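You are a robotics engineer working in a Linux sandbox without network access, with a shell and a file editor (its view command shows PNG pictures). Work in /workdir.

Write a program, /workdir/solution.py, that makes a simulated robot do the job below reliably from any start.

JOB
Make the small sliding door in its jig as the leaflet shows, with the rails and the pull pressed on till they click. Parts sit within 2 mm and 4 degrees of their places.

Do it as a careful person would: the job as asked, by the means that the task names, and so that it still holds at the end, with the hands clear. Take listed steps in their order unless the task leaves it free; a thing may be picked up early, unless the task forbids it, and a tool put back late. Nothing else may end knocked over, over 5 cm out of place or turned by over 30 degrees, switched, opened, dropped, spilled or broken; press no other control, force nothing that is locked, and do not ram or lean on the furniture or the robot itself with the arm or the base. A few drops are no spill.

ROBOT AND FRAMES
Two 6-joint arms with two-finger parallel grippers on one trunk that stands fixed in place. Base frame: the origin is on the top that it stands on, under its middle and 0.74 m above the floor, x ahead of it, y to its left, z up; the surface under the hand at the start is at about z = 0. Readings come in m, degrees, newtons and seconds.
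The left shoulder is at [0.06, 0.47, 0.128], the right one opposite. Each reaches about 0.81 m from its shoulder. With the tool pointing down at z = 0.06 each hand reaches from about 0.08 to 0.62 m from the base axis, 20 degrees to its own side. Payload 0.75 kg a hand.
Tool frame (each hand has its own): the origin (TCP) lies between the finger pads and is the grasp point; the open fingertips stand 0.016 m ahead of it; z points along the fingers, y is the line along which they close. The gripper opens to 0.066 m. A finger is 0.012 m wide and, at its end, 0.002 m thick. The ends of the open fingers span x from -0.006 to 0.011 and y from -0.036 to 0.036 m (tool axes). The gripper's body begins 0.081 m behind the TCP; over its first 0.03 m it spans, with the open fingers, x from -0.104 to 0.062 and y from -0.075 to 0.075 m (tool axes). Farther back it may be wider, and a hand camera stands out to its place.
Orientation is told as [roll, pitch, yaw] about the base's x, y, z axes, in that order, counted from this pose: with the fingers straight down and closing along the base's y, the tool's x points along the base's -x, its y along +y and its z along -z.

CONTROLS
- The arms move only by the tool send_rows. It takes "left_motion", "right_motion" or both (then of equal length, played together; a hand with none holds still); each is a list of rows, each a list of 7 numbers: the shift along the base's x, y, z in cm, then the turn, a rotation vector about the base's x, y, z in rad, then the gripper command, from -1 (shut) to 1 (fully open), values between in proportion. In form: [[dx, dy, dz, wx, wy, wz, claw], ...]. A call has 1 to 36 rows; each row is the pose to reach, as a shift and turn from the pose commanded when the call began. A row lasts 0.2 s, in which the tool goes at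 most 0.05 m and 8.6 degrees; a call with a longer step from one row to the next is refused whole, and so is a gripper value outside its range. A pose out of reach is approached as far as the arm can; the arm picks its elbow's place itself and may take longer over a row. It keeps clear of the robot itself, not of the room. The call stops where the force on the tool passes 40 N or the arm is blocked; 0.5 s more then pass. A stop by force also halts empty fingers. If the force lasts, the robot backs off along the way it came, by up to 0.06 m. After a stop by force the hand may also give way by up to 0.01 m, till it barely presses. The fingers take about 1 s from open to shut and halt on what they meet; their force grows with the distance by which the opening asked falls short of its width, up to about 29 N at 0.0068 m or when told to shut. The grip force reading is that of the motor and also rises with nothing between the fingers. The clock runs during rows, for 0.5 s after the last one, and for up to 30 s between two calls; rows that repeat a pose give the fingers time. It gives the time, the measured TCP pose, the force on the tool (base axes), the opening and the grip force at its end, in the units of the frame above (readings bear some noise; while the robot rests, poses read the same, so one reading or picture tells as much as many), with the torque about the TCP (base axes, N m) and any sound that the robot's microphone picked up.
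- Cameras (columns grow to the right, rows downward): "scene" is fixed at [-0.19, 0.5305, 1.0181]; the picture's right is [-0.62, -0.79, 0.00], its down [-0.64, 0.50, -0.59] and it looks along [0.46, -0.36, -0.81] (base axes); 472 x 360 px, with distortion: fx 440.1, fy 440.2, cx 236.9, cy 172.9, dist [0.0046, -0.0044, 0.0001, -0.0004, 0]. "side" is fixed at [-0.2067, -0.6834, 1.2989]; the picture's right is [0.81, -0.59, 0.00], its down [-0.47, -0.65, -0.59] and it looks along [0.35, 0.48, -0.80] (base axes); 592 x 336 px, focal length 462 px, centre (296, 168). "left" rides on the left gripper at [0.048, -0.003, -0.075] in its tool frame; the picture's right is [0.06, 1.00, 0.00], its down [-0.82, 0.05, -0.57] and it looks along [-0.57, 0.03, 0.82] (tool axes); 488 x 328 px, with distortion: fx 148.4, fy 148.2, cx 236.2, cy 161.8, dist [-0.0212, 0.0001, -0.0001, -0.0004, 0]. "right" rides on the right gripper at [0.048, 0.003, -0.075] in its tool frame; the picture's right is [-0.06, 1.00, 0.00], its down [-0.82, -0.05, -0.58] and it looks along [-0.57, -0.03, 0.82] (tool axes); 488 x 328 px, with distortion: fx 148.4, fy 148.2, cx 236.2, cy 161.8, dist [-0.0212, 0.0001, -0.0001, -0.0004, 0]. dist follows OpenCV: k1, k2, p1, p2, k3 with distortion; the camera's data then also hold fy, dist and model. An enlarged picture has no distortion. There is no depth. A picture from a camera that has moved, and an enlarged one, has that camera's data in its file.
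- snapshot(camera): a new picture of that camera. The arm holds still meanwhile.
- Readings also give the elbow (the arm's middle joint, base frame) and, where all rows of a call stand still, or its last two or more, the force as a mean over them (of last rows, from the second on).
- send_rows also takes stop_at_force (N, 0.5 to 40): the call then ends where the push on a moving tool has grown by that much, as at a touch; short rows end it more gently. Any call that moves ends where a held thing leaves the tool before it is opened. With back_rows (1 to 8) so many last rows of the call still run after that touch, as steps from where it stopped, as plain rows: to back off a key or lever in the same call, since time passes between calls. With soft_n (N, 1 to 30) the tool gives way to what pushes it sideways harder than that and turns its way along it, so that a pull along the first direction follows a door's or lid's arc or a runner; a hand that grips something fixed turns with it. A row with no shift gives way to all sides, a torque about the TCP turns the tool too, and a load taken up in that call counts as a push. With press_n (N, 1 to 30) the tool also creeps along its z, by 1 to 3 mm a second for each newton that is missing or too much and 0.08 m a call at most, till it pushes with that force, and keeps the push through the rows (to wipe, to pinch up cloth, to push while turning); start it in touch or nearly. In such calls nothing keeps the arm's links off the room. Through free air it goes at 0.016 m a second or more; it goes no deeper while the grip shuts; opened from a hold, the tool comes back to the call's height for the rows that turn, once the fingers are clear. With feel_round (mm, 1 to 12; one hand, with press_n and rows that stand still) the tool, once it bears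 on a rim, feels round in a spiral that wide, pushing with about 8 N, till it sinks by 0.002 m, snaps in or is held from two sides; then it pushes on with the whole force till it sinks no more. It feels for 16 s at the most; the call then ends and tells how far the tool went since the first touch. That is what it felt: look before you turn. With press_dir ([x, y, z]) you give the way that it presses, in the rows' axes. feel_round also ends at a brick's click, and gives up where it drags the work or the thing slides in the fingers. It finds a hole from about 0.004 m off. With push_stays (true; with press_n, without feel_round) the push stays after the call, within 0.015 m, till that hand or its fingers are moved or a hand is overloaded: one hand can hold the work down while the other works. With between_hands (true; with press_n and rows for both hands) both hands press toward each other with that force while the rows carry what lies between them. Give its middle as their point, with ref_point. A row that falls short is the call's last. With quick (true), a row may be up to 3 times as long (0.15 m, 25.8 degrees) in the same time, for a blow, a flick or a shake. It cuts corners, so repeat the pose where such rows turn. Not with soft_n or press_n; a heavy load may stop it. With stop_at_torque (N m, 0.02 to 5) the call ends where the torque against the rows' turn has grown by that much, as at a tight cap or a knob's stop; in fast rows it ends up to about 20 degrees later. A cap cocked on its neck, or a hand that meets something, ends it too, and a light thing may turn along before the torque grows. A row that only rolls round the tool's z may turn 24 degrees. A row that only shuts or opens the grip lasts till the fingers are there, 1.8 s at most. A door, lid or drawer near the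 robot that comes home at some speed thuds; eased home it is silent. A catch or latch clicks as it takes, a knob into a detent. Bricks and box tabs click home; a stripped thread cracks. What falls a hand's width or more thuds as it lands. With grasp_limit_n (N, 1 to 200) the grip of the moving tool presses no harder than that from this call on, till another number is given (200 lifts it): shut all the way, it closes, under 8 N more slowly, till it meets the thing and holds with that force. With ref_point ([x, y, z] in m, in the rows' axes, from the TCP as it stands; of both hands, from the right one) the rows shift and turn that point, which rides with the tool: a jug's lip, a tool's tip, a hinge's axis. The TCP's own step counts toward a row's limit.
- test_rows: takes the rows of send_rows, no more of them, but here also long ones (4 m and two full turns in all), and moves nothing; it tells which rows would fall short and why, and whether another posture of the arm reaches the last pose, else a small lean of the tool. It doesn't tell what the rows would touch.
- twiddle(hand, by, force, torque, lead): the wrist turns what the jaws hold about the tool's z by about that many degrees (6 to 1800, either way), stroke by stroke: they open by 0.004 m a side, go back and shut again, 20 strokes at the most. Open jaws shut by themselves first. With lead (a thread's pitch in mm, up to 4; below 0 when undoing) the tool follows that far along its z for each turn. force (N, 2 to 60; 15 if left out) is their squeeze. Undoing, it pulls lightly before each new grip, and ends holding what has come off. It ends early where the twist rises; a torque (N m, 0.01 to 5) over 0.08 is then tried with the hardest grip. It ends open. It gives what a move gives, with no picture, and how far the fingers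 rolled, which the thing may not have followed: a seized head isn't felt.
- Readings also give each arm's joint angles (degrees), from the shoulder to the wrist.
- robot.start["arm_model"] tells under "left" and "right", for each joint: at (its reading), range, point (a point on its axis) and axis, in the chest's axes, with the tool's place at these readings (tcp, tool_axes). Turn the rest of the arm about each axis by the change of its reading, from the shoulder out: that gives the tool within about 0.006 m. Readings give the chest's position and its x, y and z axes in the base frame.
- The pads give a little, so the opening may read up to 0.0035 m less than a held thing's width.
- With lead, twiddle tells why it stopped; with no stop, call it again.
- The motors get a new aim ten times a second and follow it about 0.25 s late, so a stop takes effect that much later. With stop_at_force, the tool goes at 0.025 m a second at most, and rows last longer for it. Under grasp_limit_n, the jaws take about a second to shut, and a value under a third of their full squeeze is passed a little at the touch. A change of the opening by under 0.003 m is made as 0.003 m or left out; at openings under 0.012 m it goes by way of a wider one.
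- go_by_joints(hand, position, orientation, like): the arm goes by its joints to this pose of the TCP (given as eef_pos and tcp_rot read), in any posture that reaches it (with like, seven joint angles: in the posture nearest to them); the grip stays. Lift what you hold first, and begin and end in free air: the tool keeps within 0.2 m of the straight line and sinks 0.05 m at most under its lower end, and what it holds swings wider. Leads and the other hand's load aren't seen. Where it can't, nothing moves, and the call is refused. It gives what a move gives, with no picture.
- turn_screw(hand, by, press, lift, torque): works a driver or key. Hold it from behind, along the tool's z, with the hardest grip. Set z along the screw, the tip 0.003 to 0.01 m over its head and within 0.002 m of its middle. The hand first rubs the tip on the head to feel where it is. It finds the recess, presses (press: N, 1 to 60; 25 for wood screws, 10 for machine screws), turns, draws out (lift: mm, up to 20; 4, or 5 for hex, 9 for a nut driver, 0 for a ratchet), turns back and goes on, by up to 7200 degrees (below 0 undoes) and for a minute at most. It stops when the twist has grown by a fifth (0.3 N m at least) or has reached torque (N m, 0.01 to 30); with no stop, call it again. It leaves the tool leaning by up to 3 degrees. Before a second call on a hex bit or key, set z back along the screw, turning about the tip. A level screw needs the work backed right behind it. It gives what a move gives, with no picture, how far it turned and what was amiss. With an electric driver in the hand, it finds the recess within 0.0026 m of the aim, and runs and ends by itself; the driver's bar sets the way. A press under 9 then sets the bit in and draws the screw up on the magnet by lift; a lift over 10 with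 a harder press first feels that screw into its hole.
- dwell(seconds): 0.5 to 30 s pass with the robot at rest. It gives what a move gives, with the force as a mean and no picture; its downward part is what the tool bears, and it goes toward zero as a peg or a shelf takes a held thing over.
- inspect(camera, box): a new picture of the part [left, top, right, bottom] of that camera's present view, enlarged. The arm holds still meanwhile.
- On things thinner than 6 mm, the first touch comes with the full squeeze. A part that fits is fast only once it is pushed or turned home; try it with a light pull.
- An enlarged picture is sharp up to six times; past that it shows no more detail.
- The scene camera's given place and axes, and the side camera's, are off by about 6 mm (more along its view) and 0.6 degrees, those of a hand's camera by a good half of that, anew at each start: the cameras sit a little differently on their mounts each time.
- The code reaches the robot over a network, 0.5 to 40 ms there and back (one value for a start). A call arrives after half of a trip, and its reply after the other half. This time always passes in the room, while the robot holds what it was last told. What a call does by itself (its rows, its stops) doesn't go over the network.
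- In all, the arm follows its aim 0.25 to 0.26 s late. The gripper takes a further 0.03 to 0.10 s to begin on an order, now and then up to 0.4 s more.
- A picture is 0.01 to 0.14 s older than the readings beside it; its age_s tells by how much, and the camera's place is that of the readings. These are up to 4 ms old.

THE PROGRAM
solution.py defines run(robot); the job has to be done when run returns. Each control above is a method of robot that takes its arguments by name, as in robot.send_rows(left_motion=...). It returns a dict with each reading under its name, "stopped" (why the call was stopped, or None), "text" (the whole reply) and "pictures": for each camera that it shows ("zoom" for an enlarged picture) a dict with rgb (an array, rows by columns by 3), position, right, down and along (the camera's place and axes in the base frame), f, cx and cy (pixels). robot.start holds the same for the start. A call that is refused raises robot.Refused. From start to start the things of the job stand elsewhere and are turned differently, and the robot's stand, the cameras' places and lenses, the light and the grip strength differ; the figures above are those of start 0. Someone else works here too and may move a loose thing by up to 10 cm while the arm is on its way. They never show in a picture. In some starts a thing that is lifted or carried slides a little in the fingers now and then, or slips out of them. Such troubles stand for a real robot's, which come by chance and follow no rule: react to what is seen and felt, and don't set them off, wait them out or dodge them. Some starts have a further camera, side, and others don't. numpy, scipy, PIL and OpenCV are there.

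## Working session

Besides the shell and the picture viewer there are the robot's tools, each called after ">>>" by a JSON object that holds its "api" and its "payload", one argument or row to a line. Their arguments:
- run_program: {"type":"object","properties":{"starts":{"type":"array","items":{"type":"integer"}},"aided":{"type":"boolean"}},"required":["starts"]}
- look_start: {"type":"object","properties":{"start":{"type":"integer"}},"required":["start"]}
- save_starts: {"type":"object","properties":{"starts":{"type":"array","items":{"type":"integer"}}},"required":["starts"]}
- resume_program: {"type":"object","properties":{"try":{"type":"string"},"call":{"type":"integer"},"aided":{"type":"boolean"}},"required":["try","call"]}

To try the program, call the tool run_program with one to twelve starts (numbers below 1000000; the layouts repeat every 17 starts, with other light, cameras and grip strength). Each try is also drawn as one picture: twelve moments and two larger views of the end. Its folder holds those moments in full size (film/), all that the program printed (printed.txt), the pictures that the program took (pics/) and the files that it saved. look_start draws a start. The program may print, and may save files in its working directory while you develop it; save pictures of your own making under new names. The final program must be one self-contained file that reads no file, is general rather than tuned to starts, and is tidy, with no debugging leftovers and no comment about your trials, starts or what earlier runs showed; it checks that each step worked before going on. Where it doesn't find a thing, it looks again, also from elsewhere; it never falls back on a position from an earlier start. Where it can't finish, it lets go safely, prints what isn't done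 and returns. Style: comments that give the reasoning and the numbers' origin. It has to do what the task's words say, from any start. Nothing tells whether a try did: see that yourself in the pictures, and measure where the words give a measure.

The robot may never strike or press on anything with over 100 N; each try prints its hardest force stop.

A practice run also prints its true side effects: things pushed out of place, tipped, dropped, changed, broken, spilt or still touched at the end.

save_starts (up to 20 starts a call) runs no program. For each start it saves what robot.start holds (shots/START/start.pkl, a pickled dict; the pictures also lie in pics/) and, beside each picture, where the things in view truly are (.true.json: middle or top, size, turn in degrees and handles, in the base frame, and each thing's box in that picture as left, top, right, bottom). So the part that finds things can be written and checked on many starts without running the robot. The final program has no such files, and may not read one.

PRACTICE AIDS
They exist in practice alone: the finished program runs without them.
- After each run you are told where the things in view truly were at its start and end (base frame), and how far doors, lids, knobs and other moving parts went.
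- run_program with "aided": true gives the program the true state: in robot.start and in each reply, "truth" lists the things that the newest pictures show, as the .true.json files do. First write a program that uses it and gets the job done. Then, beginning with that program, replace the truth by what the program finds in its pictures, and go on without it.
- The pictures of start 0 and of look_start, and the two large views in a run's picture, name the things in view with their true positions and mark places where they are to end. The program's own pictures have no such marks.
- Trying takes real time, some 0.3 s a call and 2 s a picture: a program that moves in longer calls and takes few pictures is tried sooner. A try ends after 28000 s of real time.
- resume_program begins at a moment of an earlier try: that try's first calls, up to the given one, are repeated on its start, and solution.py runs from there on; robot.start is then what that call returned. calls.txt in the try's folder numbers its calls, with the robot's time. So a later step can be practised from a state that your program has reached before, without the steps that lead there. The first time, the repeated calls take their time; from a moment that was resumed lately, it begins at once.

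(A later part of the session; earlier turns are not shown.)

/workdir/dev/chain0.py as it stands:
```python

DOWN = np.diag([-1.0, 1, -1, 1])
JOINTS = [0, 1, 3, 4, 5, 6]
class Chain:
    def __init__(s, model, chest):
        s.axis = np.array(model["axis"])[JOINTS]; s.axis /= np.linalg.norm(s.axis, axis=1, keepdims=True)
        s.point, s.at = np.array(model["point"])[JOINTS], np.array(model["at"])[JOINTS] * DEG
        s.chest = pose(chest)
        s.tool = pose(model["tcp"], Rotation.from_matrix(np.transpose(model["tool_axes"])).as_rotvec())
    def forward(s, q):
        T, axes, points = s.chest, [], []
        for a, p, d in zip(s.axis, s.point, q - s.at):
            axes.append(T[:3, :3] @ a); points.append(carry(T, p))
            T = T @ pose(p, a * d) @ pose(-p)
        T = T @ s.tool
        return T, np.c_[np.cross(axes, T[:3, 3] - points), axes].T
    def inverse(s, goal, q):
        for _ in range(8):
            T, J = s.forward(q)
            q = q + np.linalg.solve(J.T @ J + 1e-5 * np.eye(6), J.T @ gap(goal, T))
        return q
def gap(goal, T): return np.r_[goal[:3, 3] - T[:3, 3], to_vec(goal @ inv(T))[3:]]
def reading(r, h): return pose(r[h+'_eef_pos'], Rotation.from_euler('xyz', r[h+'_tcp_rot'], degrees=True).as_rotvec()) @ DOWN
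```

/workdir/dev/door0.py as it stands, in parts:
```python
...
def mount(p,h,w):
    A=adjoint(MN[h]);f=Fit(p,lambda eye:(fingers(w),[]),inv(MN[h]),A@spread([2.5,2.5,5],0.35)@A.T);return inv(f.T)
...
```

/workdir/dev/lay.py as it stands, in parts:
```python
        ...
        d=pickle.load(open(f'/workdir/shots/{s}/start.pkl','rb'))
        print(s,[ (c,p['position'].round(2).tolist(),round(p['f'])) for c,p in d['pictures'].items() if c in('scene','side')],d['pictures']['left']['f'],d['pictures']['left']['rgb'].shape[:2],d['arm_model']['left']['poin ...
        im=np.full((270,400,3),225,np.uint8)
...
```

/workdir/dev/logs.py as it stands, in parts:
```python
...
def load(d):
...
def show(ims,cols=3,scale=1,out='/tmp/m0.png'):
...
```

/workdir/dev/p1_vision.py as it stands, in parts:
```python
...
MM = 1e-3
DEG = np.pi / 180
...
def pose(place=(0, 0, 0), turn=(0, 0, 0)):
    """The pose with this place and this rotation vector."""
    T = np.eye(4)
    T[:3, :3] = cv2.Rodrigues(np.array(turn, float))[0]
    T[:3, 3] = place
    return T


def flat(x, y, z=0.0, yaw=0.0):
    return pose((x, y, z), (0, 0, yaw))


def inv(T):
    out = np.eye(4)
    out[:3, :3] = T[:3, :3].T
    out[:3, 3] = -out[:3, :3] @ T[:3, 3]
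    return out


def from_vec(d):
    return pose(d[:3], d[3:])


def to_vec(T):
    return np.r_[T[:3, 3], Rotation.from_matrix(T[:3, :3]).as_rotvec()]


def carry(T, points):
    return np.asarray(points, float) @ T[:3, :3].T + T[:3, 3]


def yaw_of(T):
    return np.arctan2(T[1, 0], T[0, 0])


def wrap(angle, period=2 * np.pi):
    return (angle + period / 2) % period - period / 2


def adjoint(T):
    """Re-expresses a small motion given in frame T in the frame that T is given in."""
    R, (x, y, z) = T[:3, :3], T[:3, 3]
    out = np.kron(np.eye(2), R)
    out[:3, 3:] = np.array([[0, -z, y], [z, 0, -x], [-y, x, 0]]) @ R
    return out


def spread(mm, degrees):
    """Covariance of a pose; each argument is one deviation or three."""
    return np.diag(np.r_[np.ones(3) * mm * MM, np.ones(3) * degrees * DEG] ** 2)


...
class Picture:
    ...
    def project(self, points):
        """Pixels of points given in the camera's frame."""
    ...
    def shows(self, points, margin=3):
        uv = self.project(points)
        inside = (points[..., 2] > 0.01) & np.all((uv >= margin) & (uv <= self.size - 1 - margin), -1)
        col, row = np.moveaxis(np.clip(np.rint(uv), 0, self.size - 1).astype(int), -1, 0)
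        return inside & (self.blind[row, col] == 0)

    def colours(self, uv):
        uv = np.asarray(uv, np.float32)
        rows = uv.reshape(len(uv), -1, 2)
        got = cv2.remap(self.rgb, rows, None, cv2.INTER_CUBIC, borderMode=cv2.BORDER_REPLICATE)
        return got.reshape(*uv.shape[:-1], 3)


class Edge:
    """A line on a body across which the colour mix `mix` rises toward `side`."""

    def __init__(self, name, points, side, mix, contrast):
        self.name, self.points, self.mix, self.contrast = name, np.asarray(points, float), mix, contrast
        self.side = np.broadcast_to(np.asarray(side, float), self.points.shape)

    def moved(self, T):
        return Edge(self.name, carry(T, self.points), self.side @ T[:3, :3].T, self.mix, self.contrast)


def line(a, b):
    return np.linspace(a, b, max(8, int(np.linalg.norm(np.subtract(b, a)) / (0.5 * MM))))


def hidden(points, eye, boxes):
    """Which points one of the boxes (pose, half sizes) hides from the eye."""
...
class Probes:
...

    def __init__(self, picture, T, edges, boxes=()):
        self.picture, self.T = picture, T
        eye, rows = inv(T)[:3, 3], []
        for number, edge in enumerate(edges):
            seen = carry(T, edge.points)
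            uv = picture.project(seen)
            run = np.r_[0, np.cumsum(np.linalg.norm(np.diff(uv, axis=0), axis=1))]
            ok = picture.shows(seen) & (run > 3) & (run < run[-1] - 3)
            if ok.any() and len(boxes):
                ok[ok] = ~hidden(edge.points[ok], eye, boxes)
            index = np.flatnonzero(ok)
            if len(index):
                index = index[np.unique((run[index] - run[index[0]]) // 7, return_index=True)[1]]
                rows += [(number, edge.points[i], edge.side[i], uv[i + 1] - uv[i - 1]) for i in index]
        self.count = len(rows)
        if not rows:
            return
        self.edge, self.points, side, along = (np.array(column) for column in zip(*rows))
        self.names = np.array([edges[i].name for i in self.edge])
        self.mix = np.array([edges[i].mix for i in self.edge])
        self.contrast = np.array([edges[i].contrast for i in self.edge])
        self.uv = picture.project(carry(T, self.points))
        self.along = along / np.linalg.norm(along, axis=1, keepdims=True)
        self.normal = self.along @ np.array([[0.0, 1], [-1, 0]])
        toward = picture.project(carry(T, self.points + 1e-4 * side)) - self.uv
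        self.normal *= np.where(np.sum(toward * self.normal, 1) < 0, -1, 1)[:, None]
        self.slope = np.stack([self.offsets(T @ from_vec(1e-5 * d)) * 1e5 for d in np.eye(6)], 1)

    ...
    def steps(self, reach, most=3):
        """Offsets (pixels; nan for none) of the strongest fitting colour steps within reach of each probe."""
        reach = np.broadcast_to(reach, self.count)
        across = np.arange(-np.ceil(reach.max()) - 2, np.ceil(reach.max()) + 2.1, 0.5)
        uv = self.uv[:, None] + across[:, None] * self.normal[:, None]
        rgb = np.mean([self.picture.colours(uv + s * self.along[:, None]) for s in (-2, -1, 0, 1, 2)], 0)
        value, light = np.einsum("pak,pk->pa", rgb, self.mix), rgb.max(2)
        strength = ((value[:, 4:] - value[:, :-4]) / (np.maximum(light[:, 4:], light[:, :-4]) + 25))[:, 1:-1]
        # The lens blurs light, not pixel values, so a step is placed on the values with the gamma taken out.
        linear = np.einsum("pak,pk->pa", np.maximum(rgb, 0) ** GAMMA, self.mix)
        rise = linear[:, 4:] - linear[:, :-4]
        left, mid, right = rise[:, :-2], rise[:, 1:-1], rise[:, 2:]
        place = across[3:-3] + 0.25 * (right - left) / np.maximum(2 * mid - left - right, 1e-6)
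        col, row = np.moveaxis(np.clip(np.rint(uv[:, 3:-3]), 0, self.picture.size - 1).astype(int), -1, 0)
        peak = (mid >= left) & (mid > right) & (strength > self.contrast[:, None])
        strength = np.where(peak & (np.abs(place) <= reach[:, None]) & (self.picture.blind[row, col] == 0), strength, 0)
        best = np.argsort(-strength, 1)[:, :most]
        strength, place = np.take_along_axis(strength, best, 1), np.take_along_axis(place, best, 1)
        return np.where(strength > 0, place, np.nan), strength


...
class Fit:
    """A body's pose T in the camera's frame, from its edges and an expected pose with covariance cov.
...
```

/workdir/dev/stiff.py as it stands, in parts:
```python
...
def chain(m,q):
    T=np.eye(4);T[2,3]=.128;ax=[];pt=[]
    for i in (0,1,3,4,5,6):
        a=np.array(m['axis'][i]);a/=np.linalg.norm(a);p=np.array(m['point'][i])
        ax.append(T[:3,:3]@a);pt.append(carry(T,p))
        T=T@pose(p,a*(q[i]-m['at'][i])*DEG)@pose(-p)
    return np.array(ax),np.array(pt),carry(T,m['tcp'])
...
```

```bash
cd /workdir/dev; export OMP_NUM_THREADS=1; cat > plot.py <<'EOF'
import numpy as np,cv2
COL=[(220,0,0),(0,150,0),(0,0,220),(200,120,0),(160,0,160),(0,160,160),(0,0,0)]
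def plot(series,title='',W=400,H=300,dots=True,lines=True):
    im=np.full((H,W,3),255,np.uint8);X=np.concatenate([s[0] for s in series]);Y=np.concatenate([s[1] for s in series])
    x0,x1,y0,y1=X.min(),X.max()+1e-9,Y.min(),Y.max()+1e-9
    for k,(x,y) in enumerate(series):
        p=np.c_[10+(np.array(x)-x0)/(x1-x0)*(W-20),H-20-(np.array(y)-y0)/(y1-y0)*(H-45)].astype(np.int32)
        if lines: cv2.polylines(im,[p],False,COL[k%7],1,cv2.LINE_AA)
        if dots:
            for q in p: cv2.circle(im,tuple(q.tolist()),2,COL[k%7],-1)
    cv2.putText(im,f'{title} y {y0:.2f}..{y1:.2f}',(5,14),0,.45,(0,0,0),1,cv2.LINE_AA);cv2.putText(im,f'x {x0:.2f}..{x1:.2f}',(5,H-5),0,.45,(0,0,0),1,cv2.LINE_AA)
    cv2.rectangle(im,(0,0),(W-1,H-1),(0,0,0),1);return im
EOF
cat > j1.py <<'EOF'
from logs import *
from plot import plot
exec(open('p1_vision.py').read()+open('chain0.py').read())
np.set_printoptions(precision=2,suppress=True,linewidth=200)
S={}
for st in(7,2,3):
    L=load(f'008_start{st}');r0=L[0][2]
    for h in('left','right'):
        C=Chain(r0['arm_model'][h],r0['chest position'])
        for n,k,r in L:
            if n=='note:aim': a=k
            if n=='send_rows':
                qr=np.array(r[h+'_joint angles'])[JOINTS]*DEG
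                S.setdefault((h,a['tag'],st),[]).append(np.r_[C.inverse(a['aim'][h],qr)/DEG,C.inverse(reading(r,h),qr)/DEG,a['aim'][h][:3,3]/MM,reading(r,h)[:3,3]/MM,r[h+'_wrist_force']])
ims=[]
for h in('right','left'):
    for j in range(6): ims.append(plot([(A[:,j]-A[-1,j],A[:,6+j]-A[-1,j]) for st in(7,2,3) for A in[np.array(S[h,j,st])]],f'{h} j{j}'))
    ims.append(plot([(A[:,14],A[:,17]) for st in(7,2,3) for A in[np.array(S[h,6,st])]],'z'))
    ims.append(plot([(A[:,14],A[:,15+i]-A[:,12+i]) for i in(0,1) for st in(7,2,3) for A in[np.array(S[h,6,st])]],'xy vs z'))
show(ims,4)
EOF
python j1.py
```

```text
(no output)
```

View /tmp/m0.png

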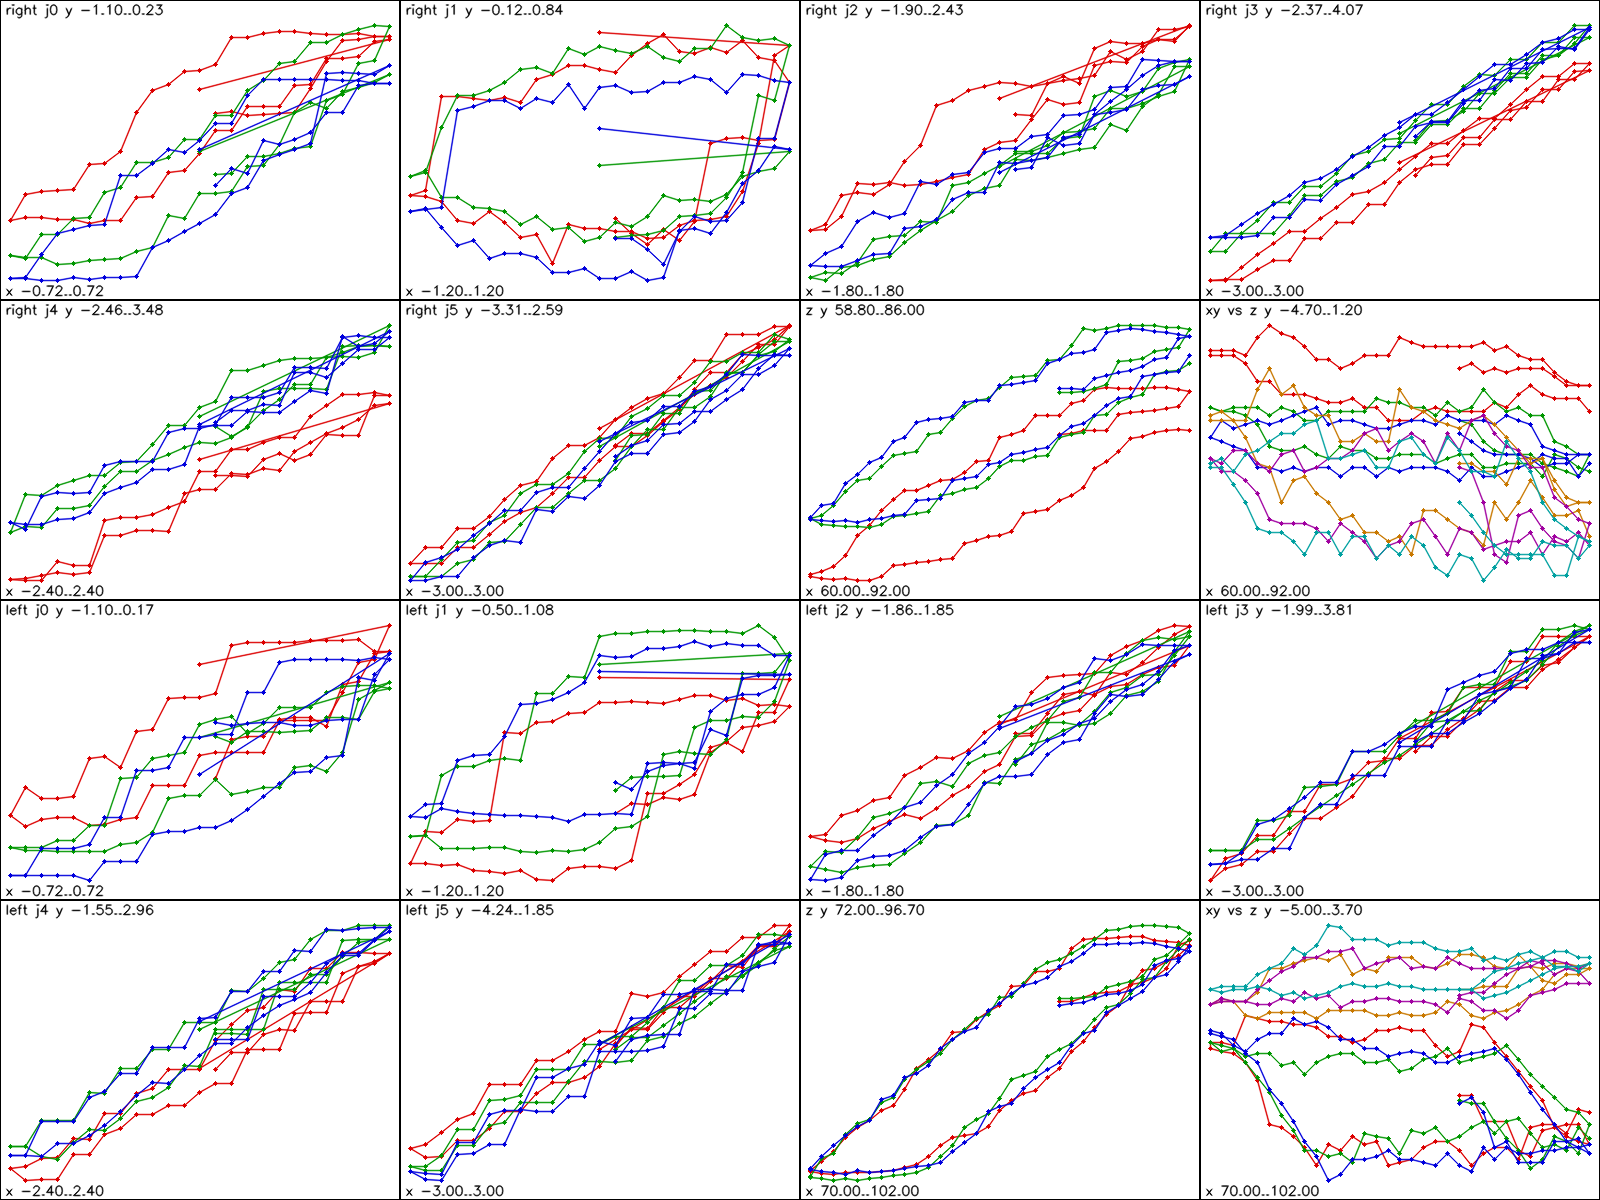

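```bash
cd /workdir/dev; export OMP_NUM_THREADS=1; sed -n '/^def run/,/^import pickle as/p' ../runs/006_start17/solution.py | head -30; python - <<'EOF'
from logs import *
ims=[]
for st,idx in((17,(0,1,2,3,4,5,6,7)),(26,(11,12,13,14,15,16,17,18))):
    L=load(f'006_start{st}');P=[list(r['pictures'].values())[0]['rgb'] for n,k,r in L if n in('snapshot','inspect')]
    ims+=[P[i] for i in idx]
show(ims,4,.9)
EOF
```

```text
def run(robot):
    g=Rig(robot)
    for h,s in (('right',-1),('left',1)):
        g.goto(h,[0.30,s*0.47,0.32],rpy(0,0,0))
    for h,s in (('right',-1),('left',1)):
        for x,y,z,yaw,t in [(0.32,0.5,0.32,90,0),(0.32,0.32,0.32,90,0),(0.3,0.15,0.32,90,0),(0.27,0.08,0.3,0,0),(0.27,0.3,0.32,0,28),(0.27,0.3,0.32,0,0),(0.3,0.3,0.32,0,-22)]:
            g.goto(h,[x,s*y,z],lean(-s*yaw,t),1,hold=1)
            robot.snapshot(camera=h)
        g.goto(h,[0.40,s*0.55,0.1],lean(0,15),1)
        for c in (1,0.4):
            g.grip(h,c); g.grip(h,c)
            robot.snapshot(camera=h)
            robot.inspect(camera=h,box=[110,100,370,275])
        g.grip(h,1)
        g.goto(h,[0.30,s*0.47,0.32],rpy(0,0,0))

import pickle as _pk, zlib as _zl, time as _tm
def run(robot):
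    _run(_Rec(robot))
```

View /tmp/m0.png

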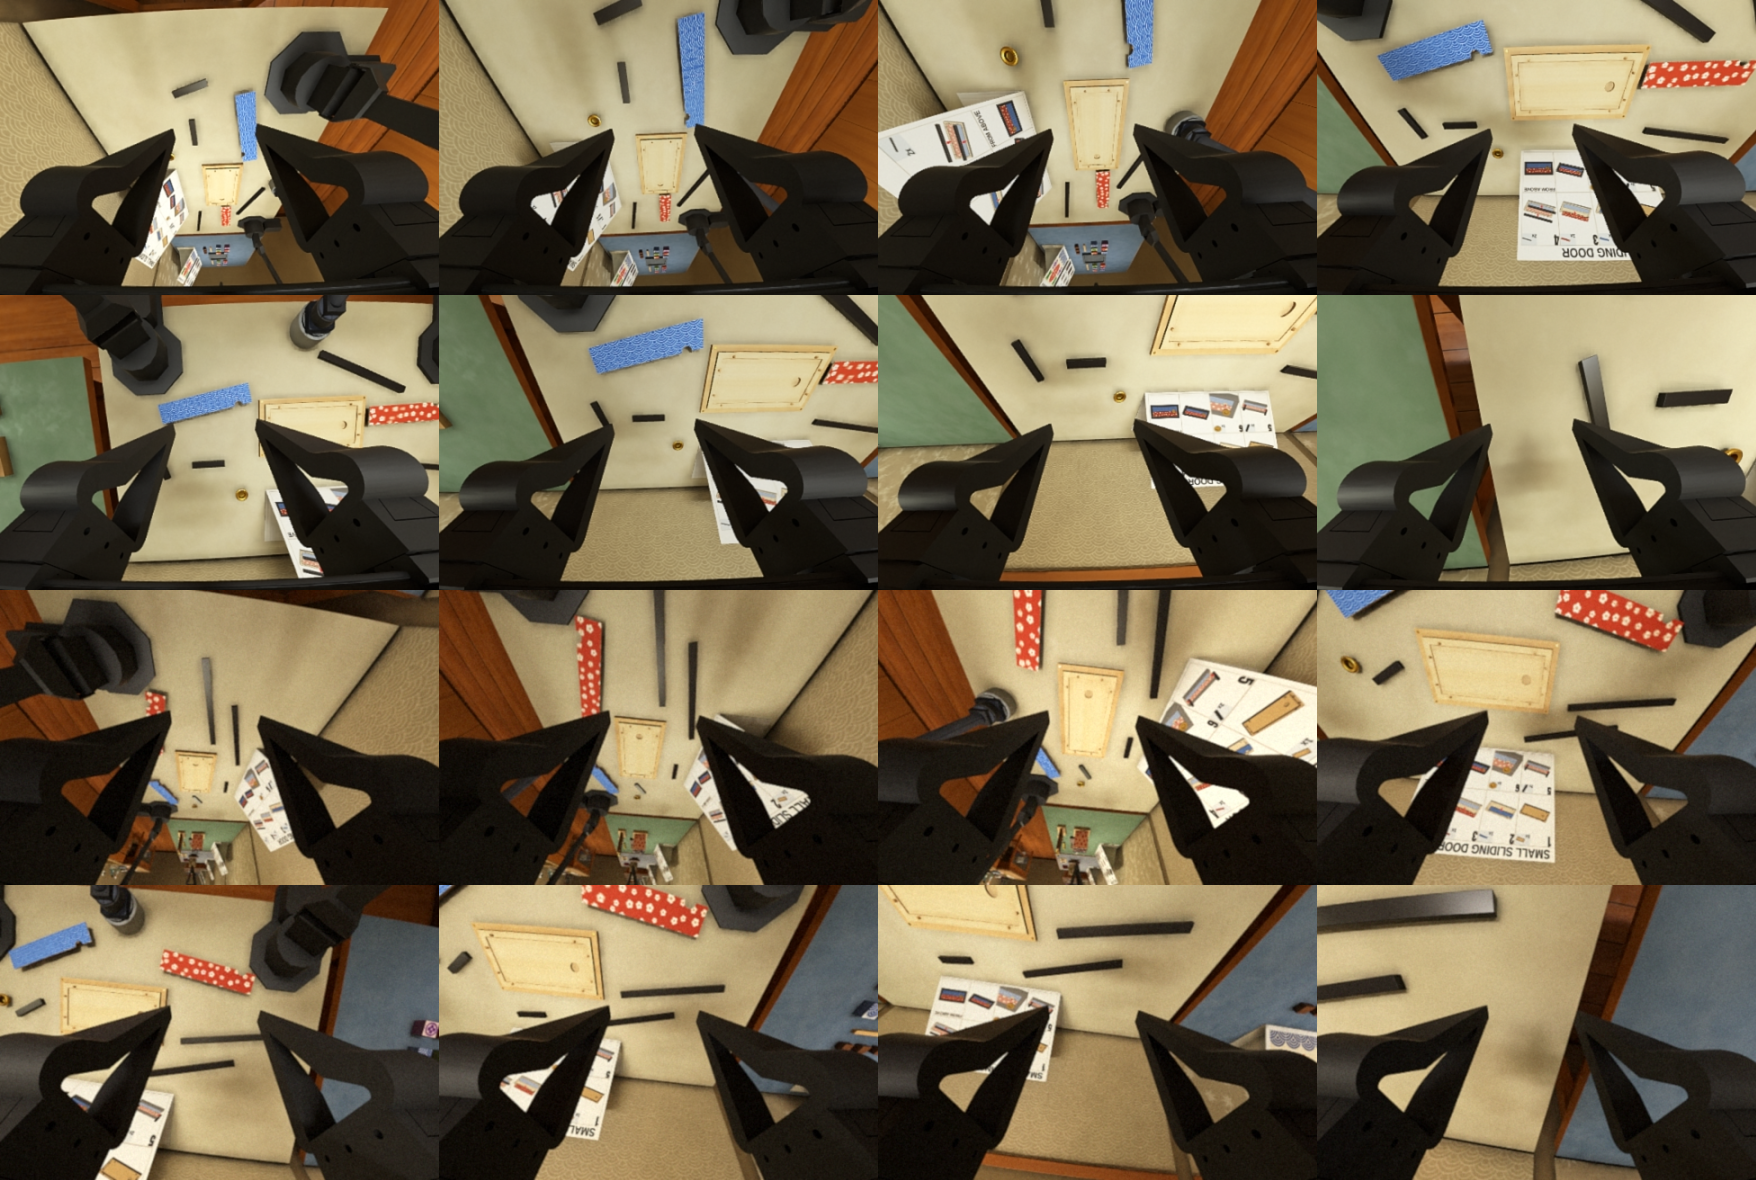

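```bash
cd /workdir/dev; mkdir -p old; cp p1_vision.py old/; python - <<'EOF'
s=open('p1_vision.py').read()
s=s.replace('''        got = cv2.remap(self.rgb, rows, None, cv2.INTER_CUBIC, borderMode=cv2.BORDER_REPLICATE)
        return got.reshape(*uv.shape[:-1], 3)
''','''        got = cv2.remap(self.rgb, rows, None, cv2.INTER_CUBIC, borderMode=cv2.BORDER_REPLICATE)
        return got.reshape(*uv.shape[:-1], 3)
''')
s=s.replace('''    """A line on a body across which the colour mix `mix` rises toward `side`."""''','''    """A line on a body across which a mix of (red, green, blue, greatest, least) rises toward `side`."""''')
s=s.replace('''    def moved(self, T):
        return Edge(self.name, carry(T, self.points)''','''    def moved(self, T, name):
        return Edge(name, carry(T, self.points)''')
s=s.replace('''boxes=()):
        self.picture, self.T''','''boxes):
        self.picture, self.T''')
s=s.replace('''            if ok.any() and len(boxes):
                ok[ok] = ~hidden(edge.points[ok], eye, boxes)
''','''            ok[ok] = ~hidden(edge.points[ok], eye, [box for name, box in boxes.items() if name != edge.name])
''')
s=s.replace('''        value, light = np.einsum("pak,pk->pa", rgb, self.mix), rgb.max(2)
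''','''        light = rgb.max(2)
        rgb = np.dstack([rgb, light, rgb.min(2)])
        value = np.einsum("pak,pk->pa", rgb, self.mix)
''')
s=s.replace('''def yaw_of(T):''','''def gap(goal, T):
    """The shift and the turn, along the outer frame's axes, that take T to the goal."""
    return np.r_[goal[:3, 3] - T[:3, 3], to_vec(goal @ inv(T))[3:]]


def shifted(T, shift, turn=(0, 0, 0)):
    """T shifted, and turned about its own origin, along the outer frame's axes."""
    out = pose(turn=turn) @ T
    out[:3, 3] = T[:3, 3] + shift
    return out


def raised(T, height):
    return shifted(T, (0, 0, height))


def yaw_of(T):''')
open('p1_vision.py','w').write(s)
EOF
cat > p2_shapes.py <<'EOF'


# ---------------------------------------------------------------- the things of the job
# All sizes are in metres, measured on the parts. The door's frame lies on the table under the core's middle,
# x along the door toward the pull's hole. A part's frame lies in the middle of its underside, x along it.

JIG = np.array([0.166, 0.0878, 0.013])  # half length, half width, top
CORE = np.array([0.150, 0.0718, 0.018])
POCKET_GAP = 2 * MM  # the dark joint between the jig's top and the core
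RECESS_Z = 0.014
HOLE_X, HOLE_R = 0.0951, 0.0124
PEG_HEIGHT = 7 * MM

# Colour mixes for Edge. Gloss on black is grey, so "not black" rewards colourfulness as well as light.
RED, GREEN = (1, 0, 0, 0, 0), (0, 1, 0, 0, 0)
NOT_BLACK = (0, 0, 0, 1, -0.5)
NOT_BRASS = (1, -1.3, 0.9, 0, 0)
WOOD, NOT_WOOD = (1, 0, -1, 0, 0), (-0.3, 0, 1, 0, 0)


def circle():
    angle = np.linspace(0, 2 * np.pi, 200)
    return np.c_[np.cos(angle), np.sin(angle), 0 * angle]


def sides(size):
    """Name, outward normal and points of the four upper edges of a block (half length, half width, top)."""
    for axis, name in enumerate(("end", "side")):
        for sign in (-1, 1):
            out, along = sign * np.eye(3)[axis], np.eye(3)[1 - axis] * size
            middle = (out + (0, 0, 1)) * size
            yield name, out, line(middle - along, middle + along)


class Rail:
    period = np.pi  # it fits either way round
    opening = 0.042
    tip_z = 2.5 * MM  # height of the fingertips over the underside in the grip
    rest_z = 0.0

    def __init__(self, name, length, peg):
        self.name, self.size, self.peg = name, np.array([length / 2, 0.010, 0.012]), peg

    def edges(self, eye):
        """The outline only: black faces can't be told from each other."""
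        return [Edge(name, points - (0, 0, self.size[2] * ((eye - points[0]) @ out > 0)), out, NOT_BLACK, 0.1)
                for name, out, points in sides(self.size)]

    @staticmethod
    def likeness(r, g, b):
        return np.minimum((0.8 - np.maximum(r, g)) / 0.3, (0.7 - np.abs(b - r)) / 0.3)


class Strip:
    period = 2 * np.pi
    opening = 0.066
    tip_z = -3 * MM
    rest_z = 0.016  # it waits on a block
    size = np.array([0.1345, 0.028, 0.004])

    def __init__(self, name, mix, notch_side):
        self.name, self.mix, self.notch_side = name, mix, notch_side

    def edges(self, eye):
        found = []
        for name, out, points in sides(self.size):
            pieces = [points]
            if out[1] == self.notch_side:
                pieces = [points[points[:, 0] < HOLE_X - 0.016], points[points[:, 0] > HOLE_X + 0.016]]
            found += [Edge(name, piece, -out, self.mix, 0.1) for piece in pieces]
        return found

    def likeness(self, r, g, b):
        return (self.mix[0] * r + self.mix[1] * g + self.mix[2] * b - 0.15) / 0.3


class Pull:
    name = "pull"
    period = 0  # round
    opening = 0.060
    tip_z = 7 * MM
    rest_z = 0.0
    size = np.array([0.020, 0.020, 0.0145])
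    boss = 0.011  # the length of the plug under the flange

    def edges(self, eye):
        out = circle()
        rim = out * self.size + (0, 0, self.size[2])
        rim[np.sum((eye - rim) * out, 1) > 0, 2] = self.boss
        return [Edge("side", rim[i:i + 50], out[i:i + 50], NOT_BRASS, 0.08) for i in range(0, 200, 50)]

    @staticmethod
    def likeness(r, g, b):
        return np.minimum((g - b) / (g + 0.15) / 0.35, (g / (r + 0.02) - 0.55) / 0.15)


BLUE_STRIP, RED_STRIP = Strip("blue strip", (-1, 0, 1, 0, 0), -1), Strip("red strip", (1, -1, 0, 0, 0), 1)
LONG_RAIL, SHORT_RAIL = Rail("long rail", 0.300, 0.110), Rail("short rail", 0.103, 0.032)
PULL = Pull()
KINDS = (BLUE_STRIP, RED_STRIP, LONG_RAIL, SHORT_RAIL, PULL)


def bulk(kind, T, margin):
    """The box round a part at pose T."""
    return T @ flat(0, 0, kind.size[2] / 2), kind.size * (1, 1, 0.5) + margin


def door_edges(eye):
    """The edges of the jig and the bare core. The core's flanks are black, the jig's are shaded wood."""
    found = [Edge("hole", circle() * HOLE_R + (HOLE_X, 0, RECESS_Z), circle(), GREEN, 0.06)]
    for _, out, top in sides(JIG):
        if (eye - top[0]) @ out > 0:
            found += [Edge("jig", top, -out, RED, 0.08), Edge("jig", top * (1, 1, 0), out, NOT_WOOD, 0.1)]
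        else:
            found.append(Edge("jig", top, -out, WOOD, 0.08))
    for _, out, top in sides(CORE):
        found.append(Edge("core", top, -out, GREEN, 0.06))
        if (eye - top[0]) @ out > 0:
            found.append(Edge("core", top + out * POCKET_GAP - (0, 0, CORE[2] - JIG[2]), out, RED, 0.15))
    return found


# ---------------------------------------------------------------- finding things on the table

class TableMap:
    """The table from above, pieced together from pictures; colours are relative to the table's own."""

    CELL = 3 * MM
    LOW, HIGH = np.array([-0.09, -0.69]), np.array([0.69, 0.69])  # the table top

    def __init__(self, views):
        x, y = (np.arange(low, high, self.CELL) for low, high in zip(self.LOW, self.HIGH))
        points = np.stack(np.meshgrid(x, y, [RECESS_Z]), -1)[:, :, 0].astype(np.float32)
        total, weights = 0.0, 1e-9
        for picture, camera in views:
            seen = carry(inv(camera), points)
            shown, colours = picture.shows(seen), picture.colours(picture.project(seen))
            weight = shown / np.sum(seen ** 2, -1) ** 2  # near views are sharper and less slanted
            table = np.median(colours[weight > 0.2 * weight.max()], 0)
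            total, weights = total + weight[..., None] * colours / table, weights + weight
        self.colours = (total + 1e-9) / weights[..., None]

    def search(self, likeness, size, least):
        """Poses, best first, of rectangles that look like the thing all along and unlike it all round."""
        image = np.clip(likeness(*np.moveaxis(self.colours, -1, 0)), 0, 1).astype(np.float32)
        a, b = size[:2] / self.CELL
        span = int(np.hypot(*image.shape))
        best, best_yaw = np.zeros(image.shape), np.zeros(image.shape)
        for yaw in np.linspace(0, np.pi, int(min(60, 2 * a)), endpoint=False):
            turn = cv2.getRotationMatrix2D((image.shape[1] / 2, image.shape[0] / 2), yaw / DEG, 1)
            turn[:, 2] += (span - np.array(image.shape[::-1])) / 2
            turned = cv2.warpAffine(image, turn, (span, span))

            def means(length, width, offset, axis):
                mean = cv2.blur(turned, (int(length) | 1, int(width) | 1))
                return np.roll(mean, round(offset), axis), np.roll(mean, -round(offset), axis)

            inside = np.minimum(*means(0.9 * a, 1.6 * b, a / 2, 1))
            ends = np.maximum(*means(3, 1.6 * b, a + 3, 1))
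            flanks = np.maximum(*means(1.6 * a, 3, b + 3.5, 0))
            score = cv2.warpAffine(inside - 0.7 * (ends + flanks), turn, image.shape[::-1], flags=cv2.WARP_INVERSE_MAP)
            best_yaw[score > best] = yaw
            best = np.maximum(best, score)
        found = []
        while best.max() > least and len(found) < 5:
            row, col = np.unravel_index(best.argmax(), best.shape)
            yaw = best_yaw[row, col]
            found.append((best[row, col], flat(*(self.LOW + self.CELL * np.array([col, row])), 0, yaw)))
            covered = cv2.boxPoints(((float(col), float(row)), (3 * a, 3 * b), float(yaw / DEG)))
            cv2.fillPoly(best, [covered.astype(np.int32)], 0)
        return found


def jig_likeness(r, g, b):
    """Fresh wood is lighter and warmer than the table; the white leaflet is lighter but colder."""
    return (np.minimum(r, g + 0.1) - 0.5 * b - 0.5) / 0.2
EOF
cat > p3_belief.py <<'EOF'


# ---------------------------------------------------------------- what is believed about the arms and the things

class Belief:
    """A Kalman filter over named blocks of six numbers."""

    def __init__(self):
        self.mean, self.cov = {}, np.zeros((0, 0))

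    def span(self, name):
        first = 6 * list(self.mean).index(name)
        return slice(first, first + 6)

    def renew(self, name, cov, keep=0.0):
        """Forgets a block, all but the share `keep`, and gives it the spread cov instead."""
        if name not in self.mean:
            self.mean[name], self.cov = np.zeros(6), np.pad(self.cov, (0, 6))
        span = self.span(name)
        self.mean[name] = self.mean[name] * keep
        self.cov[span] *= keep
        self.cov[:, span] *= keep
        self.loosen(name, (1 - keep ** 2) * cov)

    def loosen(self, name, cov):
        self.cov[self.span(name), self.span(name)] += cov

    def slopes(self, function, names):
        """How the pose function(mean) moves, in its own frame, with each number."""
        back, out = inv(function(self.mean)), np.zeros((6, len(self.cov)))
        for name in names:
            moved = np.array([back @ function({**self.mean, name: self.mean[name] + 1e-6 * d}) for d in np.eye(6)])
            out[:, self.span(name)] = moved[:, (0, 1, 2, 2, 0, 1), (3, 3, 3, 1, 2, 0)].T * 1e6
        return out

    def predict(self, function, names):
        slopes = self.slopes(function, names)
        return function(self.mean), slopes @ self.cov @ slopes.T + spread(0.01, 0.01)

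    def update(self, function, names, fit):
        """Takes in a fit of the pose function(mean); repeated, because the first corrections are degrees large."""
        before = now = np.concatenate(list(self.mean.values()))
        basis, slope = np.linalg.qr(fit.slope)
        for _ in range(3):
            rows = slope @ self.slopes(function, names)
            miss = basis.T @ fit.miss - slope @ to_vec(inv(fit.T) @ function(self.mean)) + rows @ (now - before)
            gain = self.cov @ rows.T @ np.linalg.inv(rows @ self.cov @ rows.T + np.eye(6))
            now = before + gain @ miss
            self.mean = dict(zip(self.mean, now.reshape(-1, 6)))
        rest = np.eye(len(now)) - gain @ rows
        self.cov = rest @ self.cov @ rest.T + gain @ gain.T


class Chain:
    """One arm's kinematics from robot.start["arm_model"]; its third entry is no joint."""

    JOINTS = [0, 1, 3, 4, 5, 6]

    def __init__(self, model, chest):
        self.axes, self.points, at = (np.array(model[key])[self.JOINTS] for key in ("axis", "point", "at"))
        self.at, self.chest = at * DEG, pose(chest)
        self.tool = pose(model["tcp"], Rotation.from_matrix(np.transpose(model["tool_axes"])).as_rotvec())
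        self.shoulder = self.points[1] + chest

    def links(self, angles):
        links = [self.chest]
        for axis, point, angle in zip(self.axes, self.points, angles - self.at):
            turn = pose(turn=axis * angle)
            turn[:3, 3] = point - turn[:3, :3] @ point
            links.append(links[-1] @ turn)
        return np.array(links[1:])

    def forward(self, angles):
        return self.links(angles)[-1] @ self.tool

    def jacobian(self, angles):
        links = self.links(angles)
        axes = np.einsum("jab,jb->ja", links[:, :3, :3], self.axes)
        points = np.einsum("jab,jb->ja", links[:, :3, :3], self.points) + links[:, :3, 3]
        return np.c_[np.cross(axes, (links[-1] @ self.tool)[:3, 3] - points), axes].T

    def bearing(self, T):
        return np.arctan2(*(carry(T, WRIST) - self.shoulder)[1::-1])

    def roll(self, T):
        """About the last joint's angle for a tool that points down."""
        return wrap(heading_of(T) - self.bearing(T))

    def stretch(self, T):
        return np.linalg.norm(carry(T, WRIST) - self.shoulder)

    def inverse(self, goal):
        angles = np.array([-self.bearing(goal), 0, 90 * DEG, 0, 90 * DEG, self.roll(goal)])
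        for _ in range(12):
            J = self.jacobian(angles)
            step = np.linalg.solve(J.T @ J + 1e-4 * np.eye(6), J.T @ gap(goal, self.forward(angles)))
            angles = angles + step / max(1, 2 * np.abs(step).max())
        return angles


# The hand in its tool frame. A hand's heading is the way that its camera looks, the tool's -x.
DOWN = np.diag([-1.0, 1, -1, 1])  # the tool pointing down with heading 0
WRIST = np.array([0, 0, -0.2])
TIP = np.array([2.7, 0, 16]) * MM  # between the fingertips
# Corners of a finger, y counted from its pad: tip front, tip back, tip outside, up the outside, up the back.
FINGER = np.array([[7.67, 0, 16.2], [-2.17, -0.1, 16], [7.68, 1.93, 16.18], [17.03, 22.03, -30.23],
                   [-26.73, 6.76, -51.71]]) * MM
FULL_OPENING = 0.066


def heading_of(T):
    return np.arctan2(-T[0, 1], T[1, 1])


def hand_pose(tip, heading, lean=0.0):
    """The tool with its fingertips at a point; a lean above 0 swings the hand over toward its heading."""
    return flat(*tip, heading) @ pose(turn=(0, lean, 0)) @ DOWN @ pose(-TIP)


def finger_edges(opening):
    front, back, outside, up_outside, up_back = FINGER
    lines = [(front, back, (0, -1, 0)), (outside, 0.2 * outside + 0.8 * up_outside, (0, 1, 1)),
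             (back, 0.2 * back + 0.8 * up_back, (0, -1, 0))]
    return [Edge("finger", (line(a, b) + (0, opening / 2, 0)) * mirror, np.multiply(side, mirror), NOT_BLACK, 0.2)
            for mirror in ((1, 1, 1), (1, -1, 1)) for a, b, side in lines]


def blank_fingers(picture, mount, opening):
    outline = np.r_[FINGER[[3, 2, 0, 1, 4]], [[-0.03, 0.007, -0.085], [0.02, 0.06, -0.075], [0.017, 0.15, -0.03]]]
    for mirror in ((1, 1, 1), (1, -1, 1)):
        uv = picture.project(carry(inv(mount), (outline + (0, opening / 2, 0)) * mirror)).round().astype(np.int32)
        cv2.fillPoly(picture.blind, [uv], 1)
        cv2.polylines(picture.blind, [uv], True, 1, int(3 + 0.025 * picture.f[0]))


class Posture:
    """An arm's readings at one moment, and where its tool and camera then truly were."""

    def __init__(self, side, chain, reply):
        self.side, self.chain = side, chain
        turn = Rotation.from_euler("xyz", reply[side + "_tcp_rot"], degrees=True).as_rotvec()
        self.read = pose(reply[side + "_eef_pos"], turn) @ DOWN
        self.angles = np.array(reply[side + "_joint angles"])[Chain.JOINTS] * DEG
        self.opening, self.force = reply[side + "_width"], np.array(reply[side + "_wrist_force"])
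        self.rounding = inv(chain.forward(self.angles)) @ self.read
        self.levers = chain.jacobian(self.angles)[2]  # a joint sags in proportion to the weight's lever on it

    def tool(self, mean):
        angles = self.angles + mean[self.side, "joints"] + mean[self.side, "sag"] * self.levers
        true = self.chain.forward(angles) @ self.rounding
        return from_vec(mean[self.side, "stand"]) @ true @ from_vec(mean[self.side, "play"])

    def camera(self, mean):
        return self.tool(mean) @ self.chain.mount @ from_vec(mean[self.side, "mount"])
EOF
cat > f1.py <<'EOF'
from logs import *
import time,sys
from lay import things
exec(''.join(open(f).read() for f in('p1_vision.py','p2_shapes.py','p3_belief.py')))
np.set_printoptions(precision=2,suppress=True,linewidth=200)
U=np.r_[[1000]*3,[57.2958]*3]
ims=[];maps={}
for st in (17,18,21,22,23,25,26,27,29,30,31,33):
    L=load(f'006_start{st}');r0=L[0][2];B=Belief();C={};P=[];t0=time.time()
    for h in('left','right'):
        C[h]=c=Chain(r0['arm_model'][h],r0['chest position']);c.mount=inv(Posture(h,c,r0).read)@Picture(r0['pictures'][h]).given
        B.renew((h,'joints'),np.diag((np.array([.8,1,1,2.5,2,3])*DEG)**2));B.renew((h,'sag'),np.eye(6)*(1.5*DEG)**2)
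        A=adjoint(pose(c.shoulder));B.renew((h,'stand'),A@spread(2.5,.3)@A.T);B.renew((h,'mount'),spread([2.5,2.5,5],.35));B.renew((h,'play'),spread(.7,.2))
    for n,k,r in L:
        if n=='send_rows': last=r
        if n in('snapshot','inspect'): h=k['camera'];P.append((h,Posture(h,C[h],last),Picture(list(r['pictures'].values())[0])))
    out=[]
    for i in(8,19):
        h,po,p=P[i];fn=lambda m:inv(C[h].mount@from_vec(m[h,'mount']))
        f=Fit(p,lambda e:(finger_edges(po.opening),{}),*B.predict(fn,[(h,'mount')]));B.update(fn,[(h,'mount')],f)
    for h,po,p in P: blank_fingers(p,C[h].mount@from_vec(B.mean[h,'mount']),po.opening)
    h,po,p=P[3];m=TableMap([(p,po.camera(B.mean))]);c=m.search(jig_likeness,JIG,0.1)
    D=c[0][1]
    fs=[Fit(p,lambda e:(door_edges(e),{}),inv(po.camera(B.mean))@D@flat(0,0,0,a),spread([6,6,12],3)) for a in(0,np.pi)]
    print(st,[round(s,2) for s,_ in c],[(round(f.share,2),f.found.get('hole')) for f in fs],end=' ')
    B.renew('door',spread([50,50,0],[0,0,10]))
    for i in (3,2,1,5,4,6,0,14,13,12,16,15,17,11):
        h,po,p=P[i];fn=lambda m:inv(po.camera(m))@D@from_vec(m['door']);names=[n for n in B.mean if n[0]==h]+['door']
        B.renew((h,'play'),spread(.7,.2));T,cov=B.predict(fn,names)
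        f=fs[0] if i==3 else Fit(p,lambda e:(door_edges(e),{}),T,cov)
        if f.hits>20: B.update(fn,names,f)
        out.append(f'{f.share:.2f}')
    print(' '.join(out),(to_vec(D@from_vec(B.mean['door']))*U)[[0,1,5]],round(time.time()-t0,1))
    V=[(p,po.camera(B.mean)) for i,(h,po,p) in enumerate(P) if i%11 in(0,3,4,5,6)]
    m=TableMap(V);maps[st]=m.colours
    ims.append(np.clip(m.colours*150,0,255).astype(np.uint8).transpose(1,0,2)[::-1,::-1])
pickle.dump(maps,open('/tmp/maps.pkl','wb'));show(ims,3)
EOF
export OMP_NUM_THREADS=1; python f1.py
```

```text
17 [np.float64(0.48)] [(1.0, (5, 5)), (0.96, (0, 5))] 1.00 0.96 0.92 0.94 0.93 0.94 0.91 0.99 0.87 0.89 0.91 0.94 0.97 0.75 [284.28  16.78  89.35] 1.0
18 [np.float64(0.64)] [(0.98, (5, 6)), (0.95, (0, 5))] 0.98 0.93 0.70 0.86 0.80 0.93 0.52 0.86 0.82 0.78 0.94 0.90 0.74 0.76 [232.57 -78.61  90.54] 1.0
21 [np.float64(0.1)] [(0.19, (0, 5)), (0.17, (1, 3))] 0.19 0.21 0.45 0.27 0.15 0.34 0.09 0.37 0.26 0.19 0.41 0.59 0.15 0.11 [305.7  -54.58 173.46] 0.9
22 [np.float64(0.68)] [(1.0, (5, 5)), (0.96, (0, 5))] 1.00 0.99 0.98 0.99 0.97 1.00 0.97 0.83 0.92 0.75 0.87 0.91 0.93 0.80 [278.03 -79.29  89.87] 1.1
23 [np.float64(0.51), np.float64(0.14)] [(0.83, (5, 5)), (0.79, (0, 5))] 0.83 0.72 0.79 0.87 0.90 0.76 0.66 1.00 0.90 0.94 0.99 0.98 0.99 0.90 [284.76  20.38  90.5 ] 1.1
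25 [np.float64(0.5)] [(1.0, (5, 5)), (0.96, (0, 5))] 1.00 0.95 0.93 0.97 0.98 0.99 0.89 0.98 0.98 0.91 0.96 0.98 0.98 0.85 [280.71 -31.13  90.13] 1.1
26 [np.float64(0.61)] [(0.99, (5, 5)), (0.96, (0, 5))] 0.99 0.96 0.95 0.97 0.97 0.97 0.90 0.95 0.89 0.86 0.96 0.95 0.96 0.80 [286.06 -32.26  90.07] 1.1
27 [np.float64(0.24)] [(0.98, (6, 6)), (0.96, (0, 5))] 0.98 0.97 0.89 0.93 0.96 0.94 0.94 0.99 0.98 0.98 0.91 0.83 0.91 0.85 [284.58  65.22  89.19] 1.0
29 [np.float64(0.61)] [(0.99, (5, 5)), (0.96, (0, 5))] 0.99 0.97 0.93 0.98 1.00 0.99 0.89 0.78 0.96 0.92 0.97 0.76 0.89 0.93 [286.06 -30.05  90.33] 1.1
30 [np.float64(0.72)] [(0.98, (5, 5)), (0.94, (0, 5))] 0.98 0.89 0.83 0.91 0.92 0.96 0.84 0.96 0.96 0.88 0.95 0.97 0.97 0.89 [285.47 -31.86  89.88] 1.1
31 [np.float64(0.15)] [(0.93, (7, 7)), (0.86, (0, 6))] 0.93 0.91 0.71 0.96 0.98 0.00 0.76 1.00 0.83 0.70 0.96 0.84 1.00 0.73 [230.53  70.54  90.26] 1.1Traceback (most recent call last):
  File "/workdir/dev/f1.py", line 23, in <module>
    D=c[0][1]
      ~^^^
IndexError: list index out of range
```

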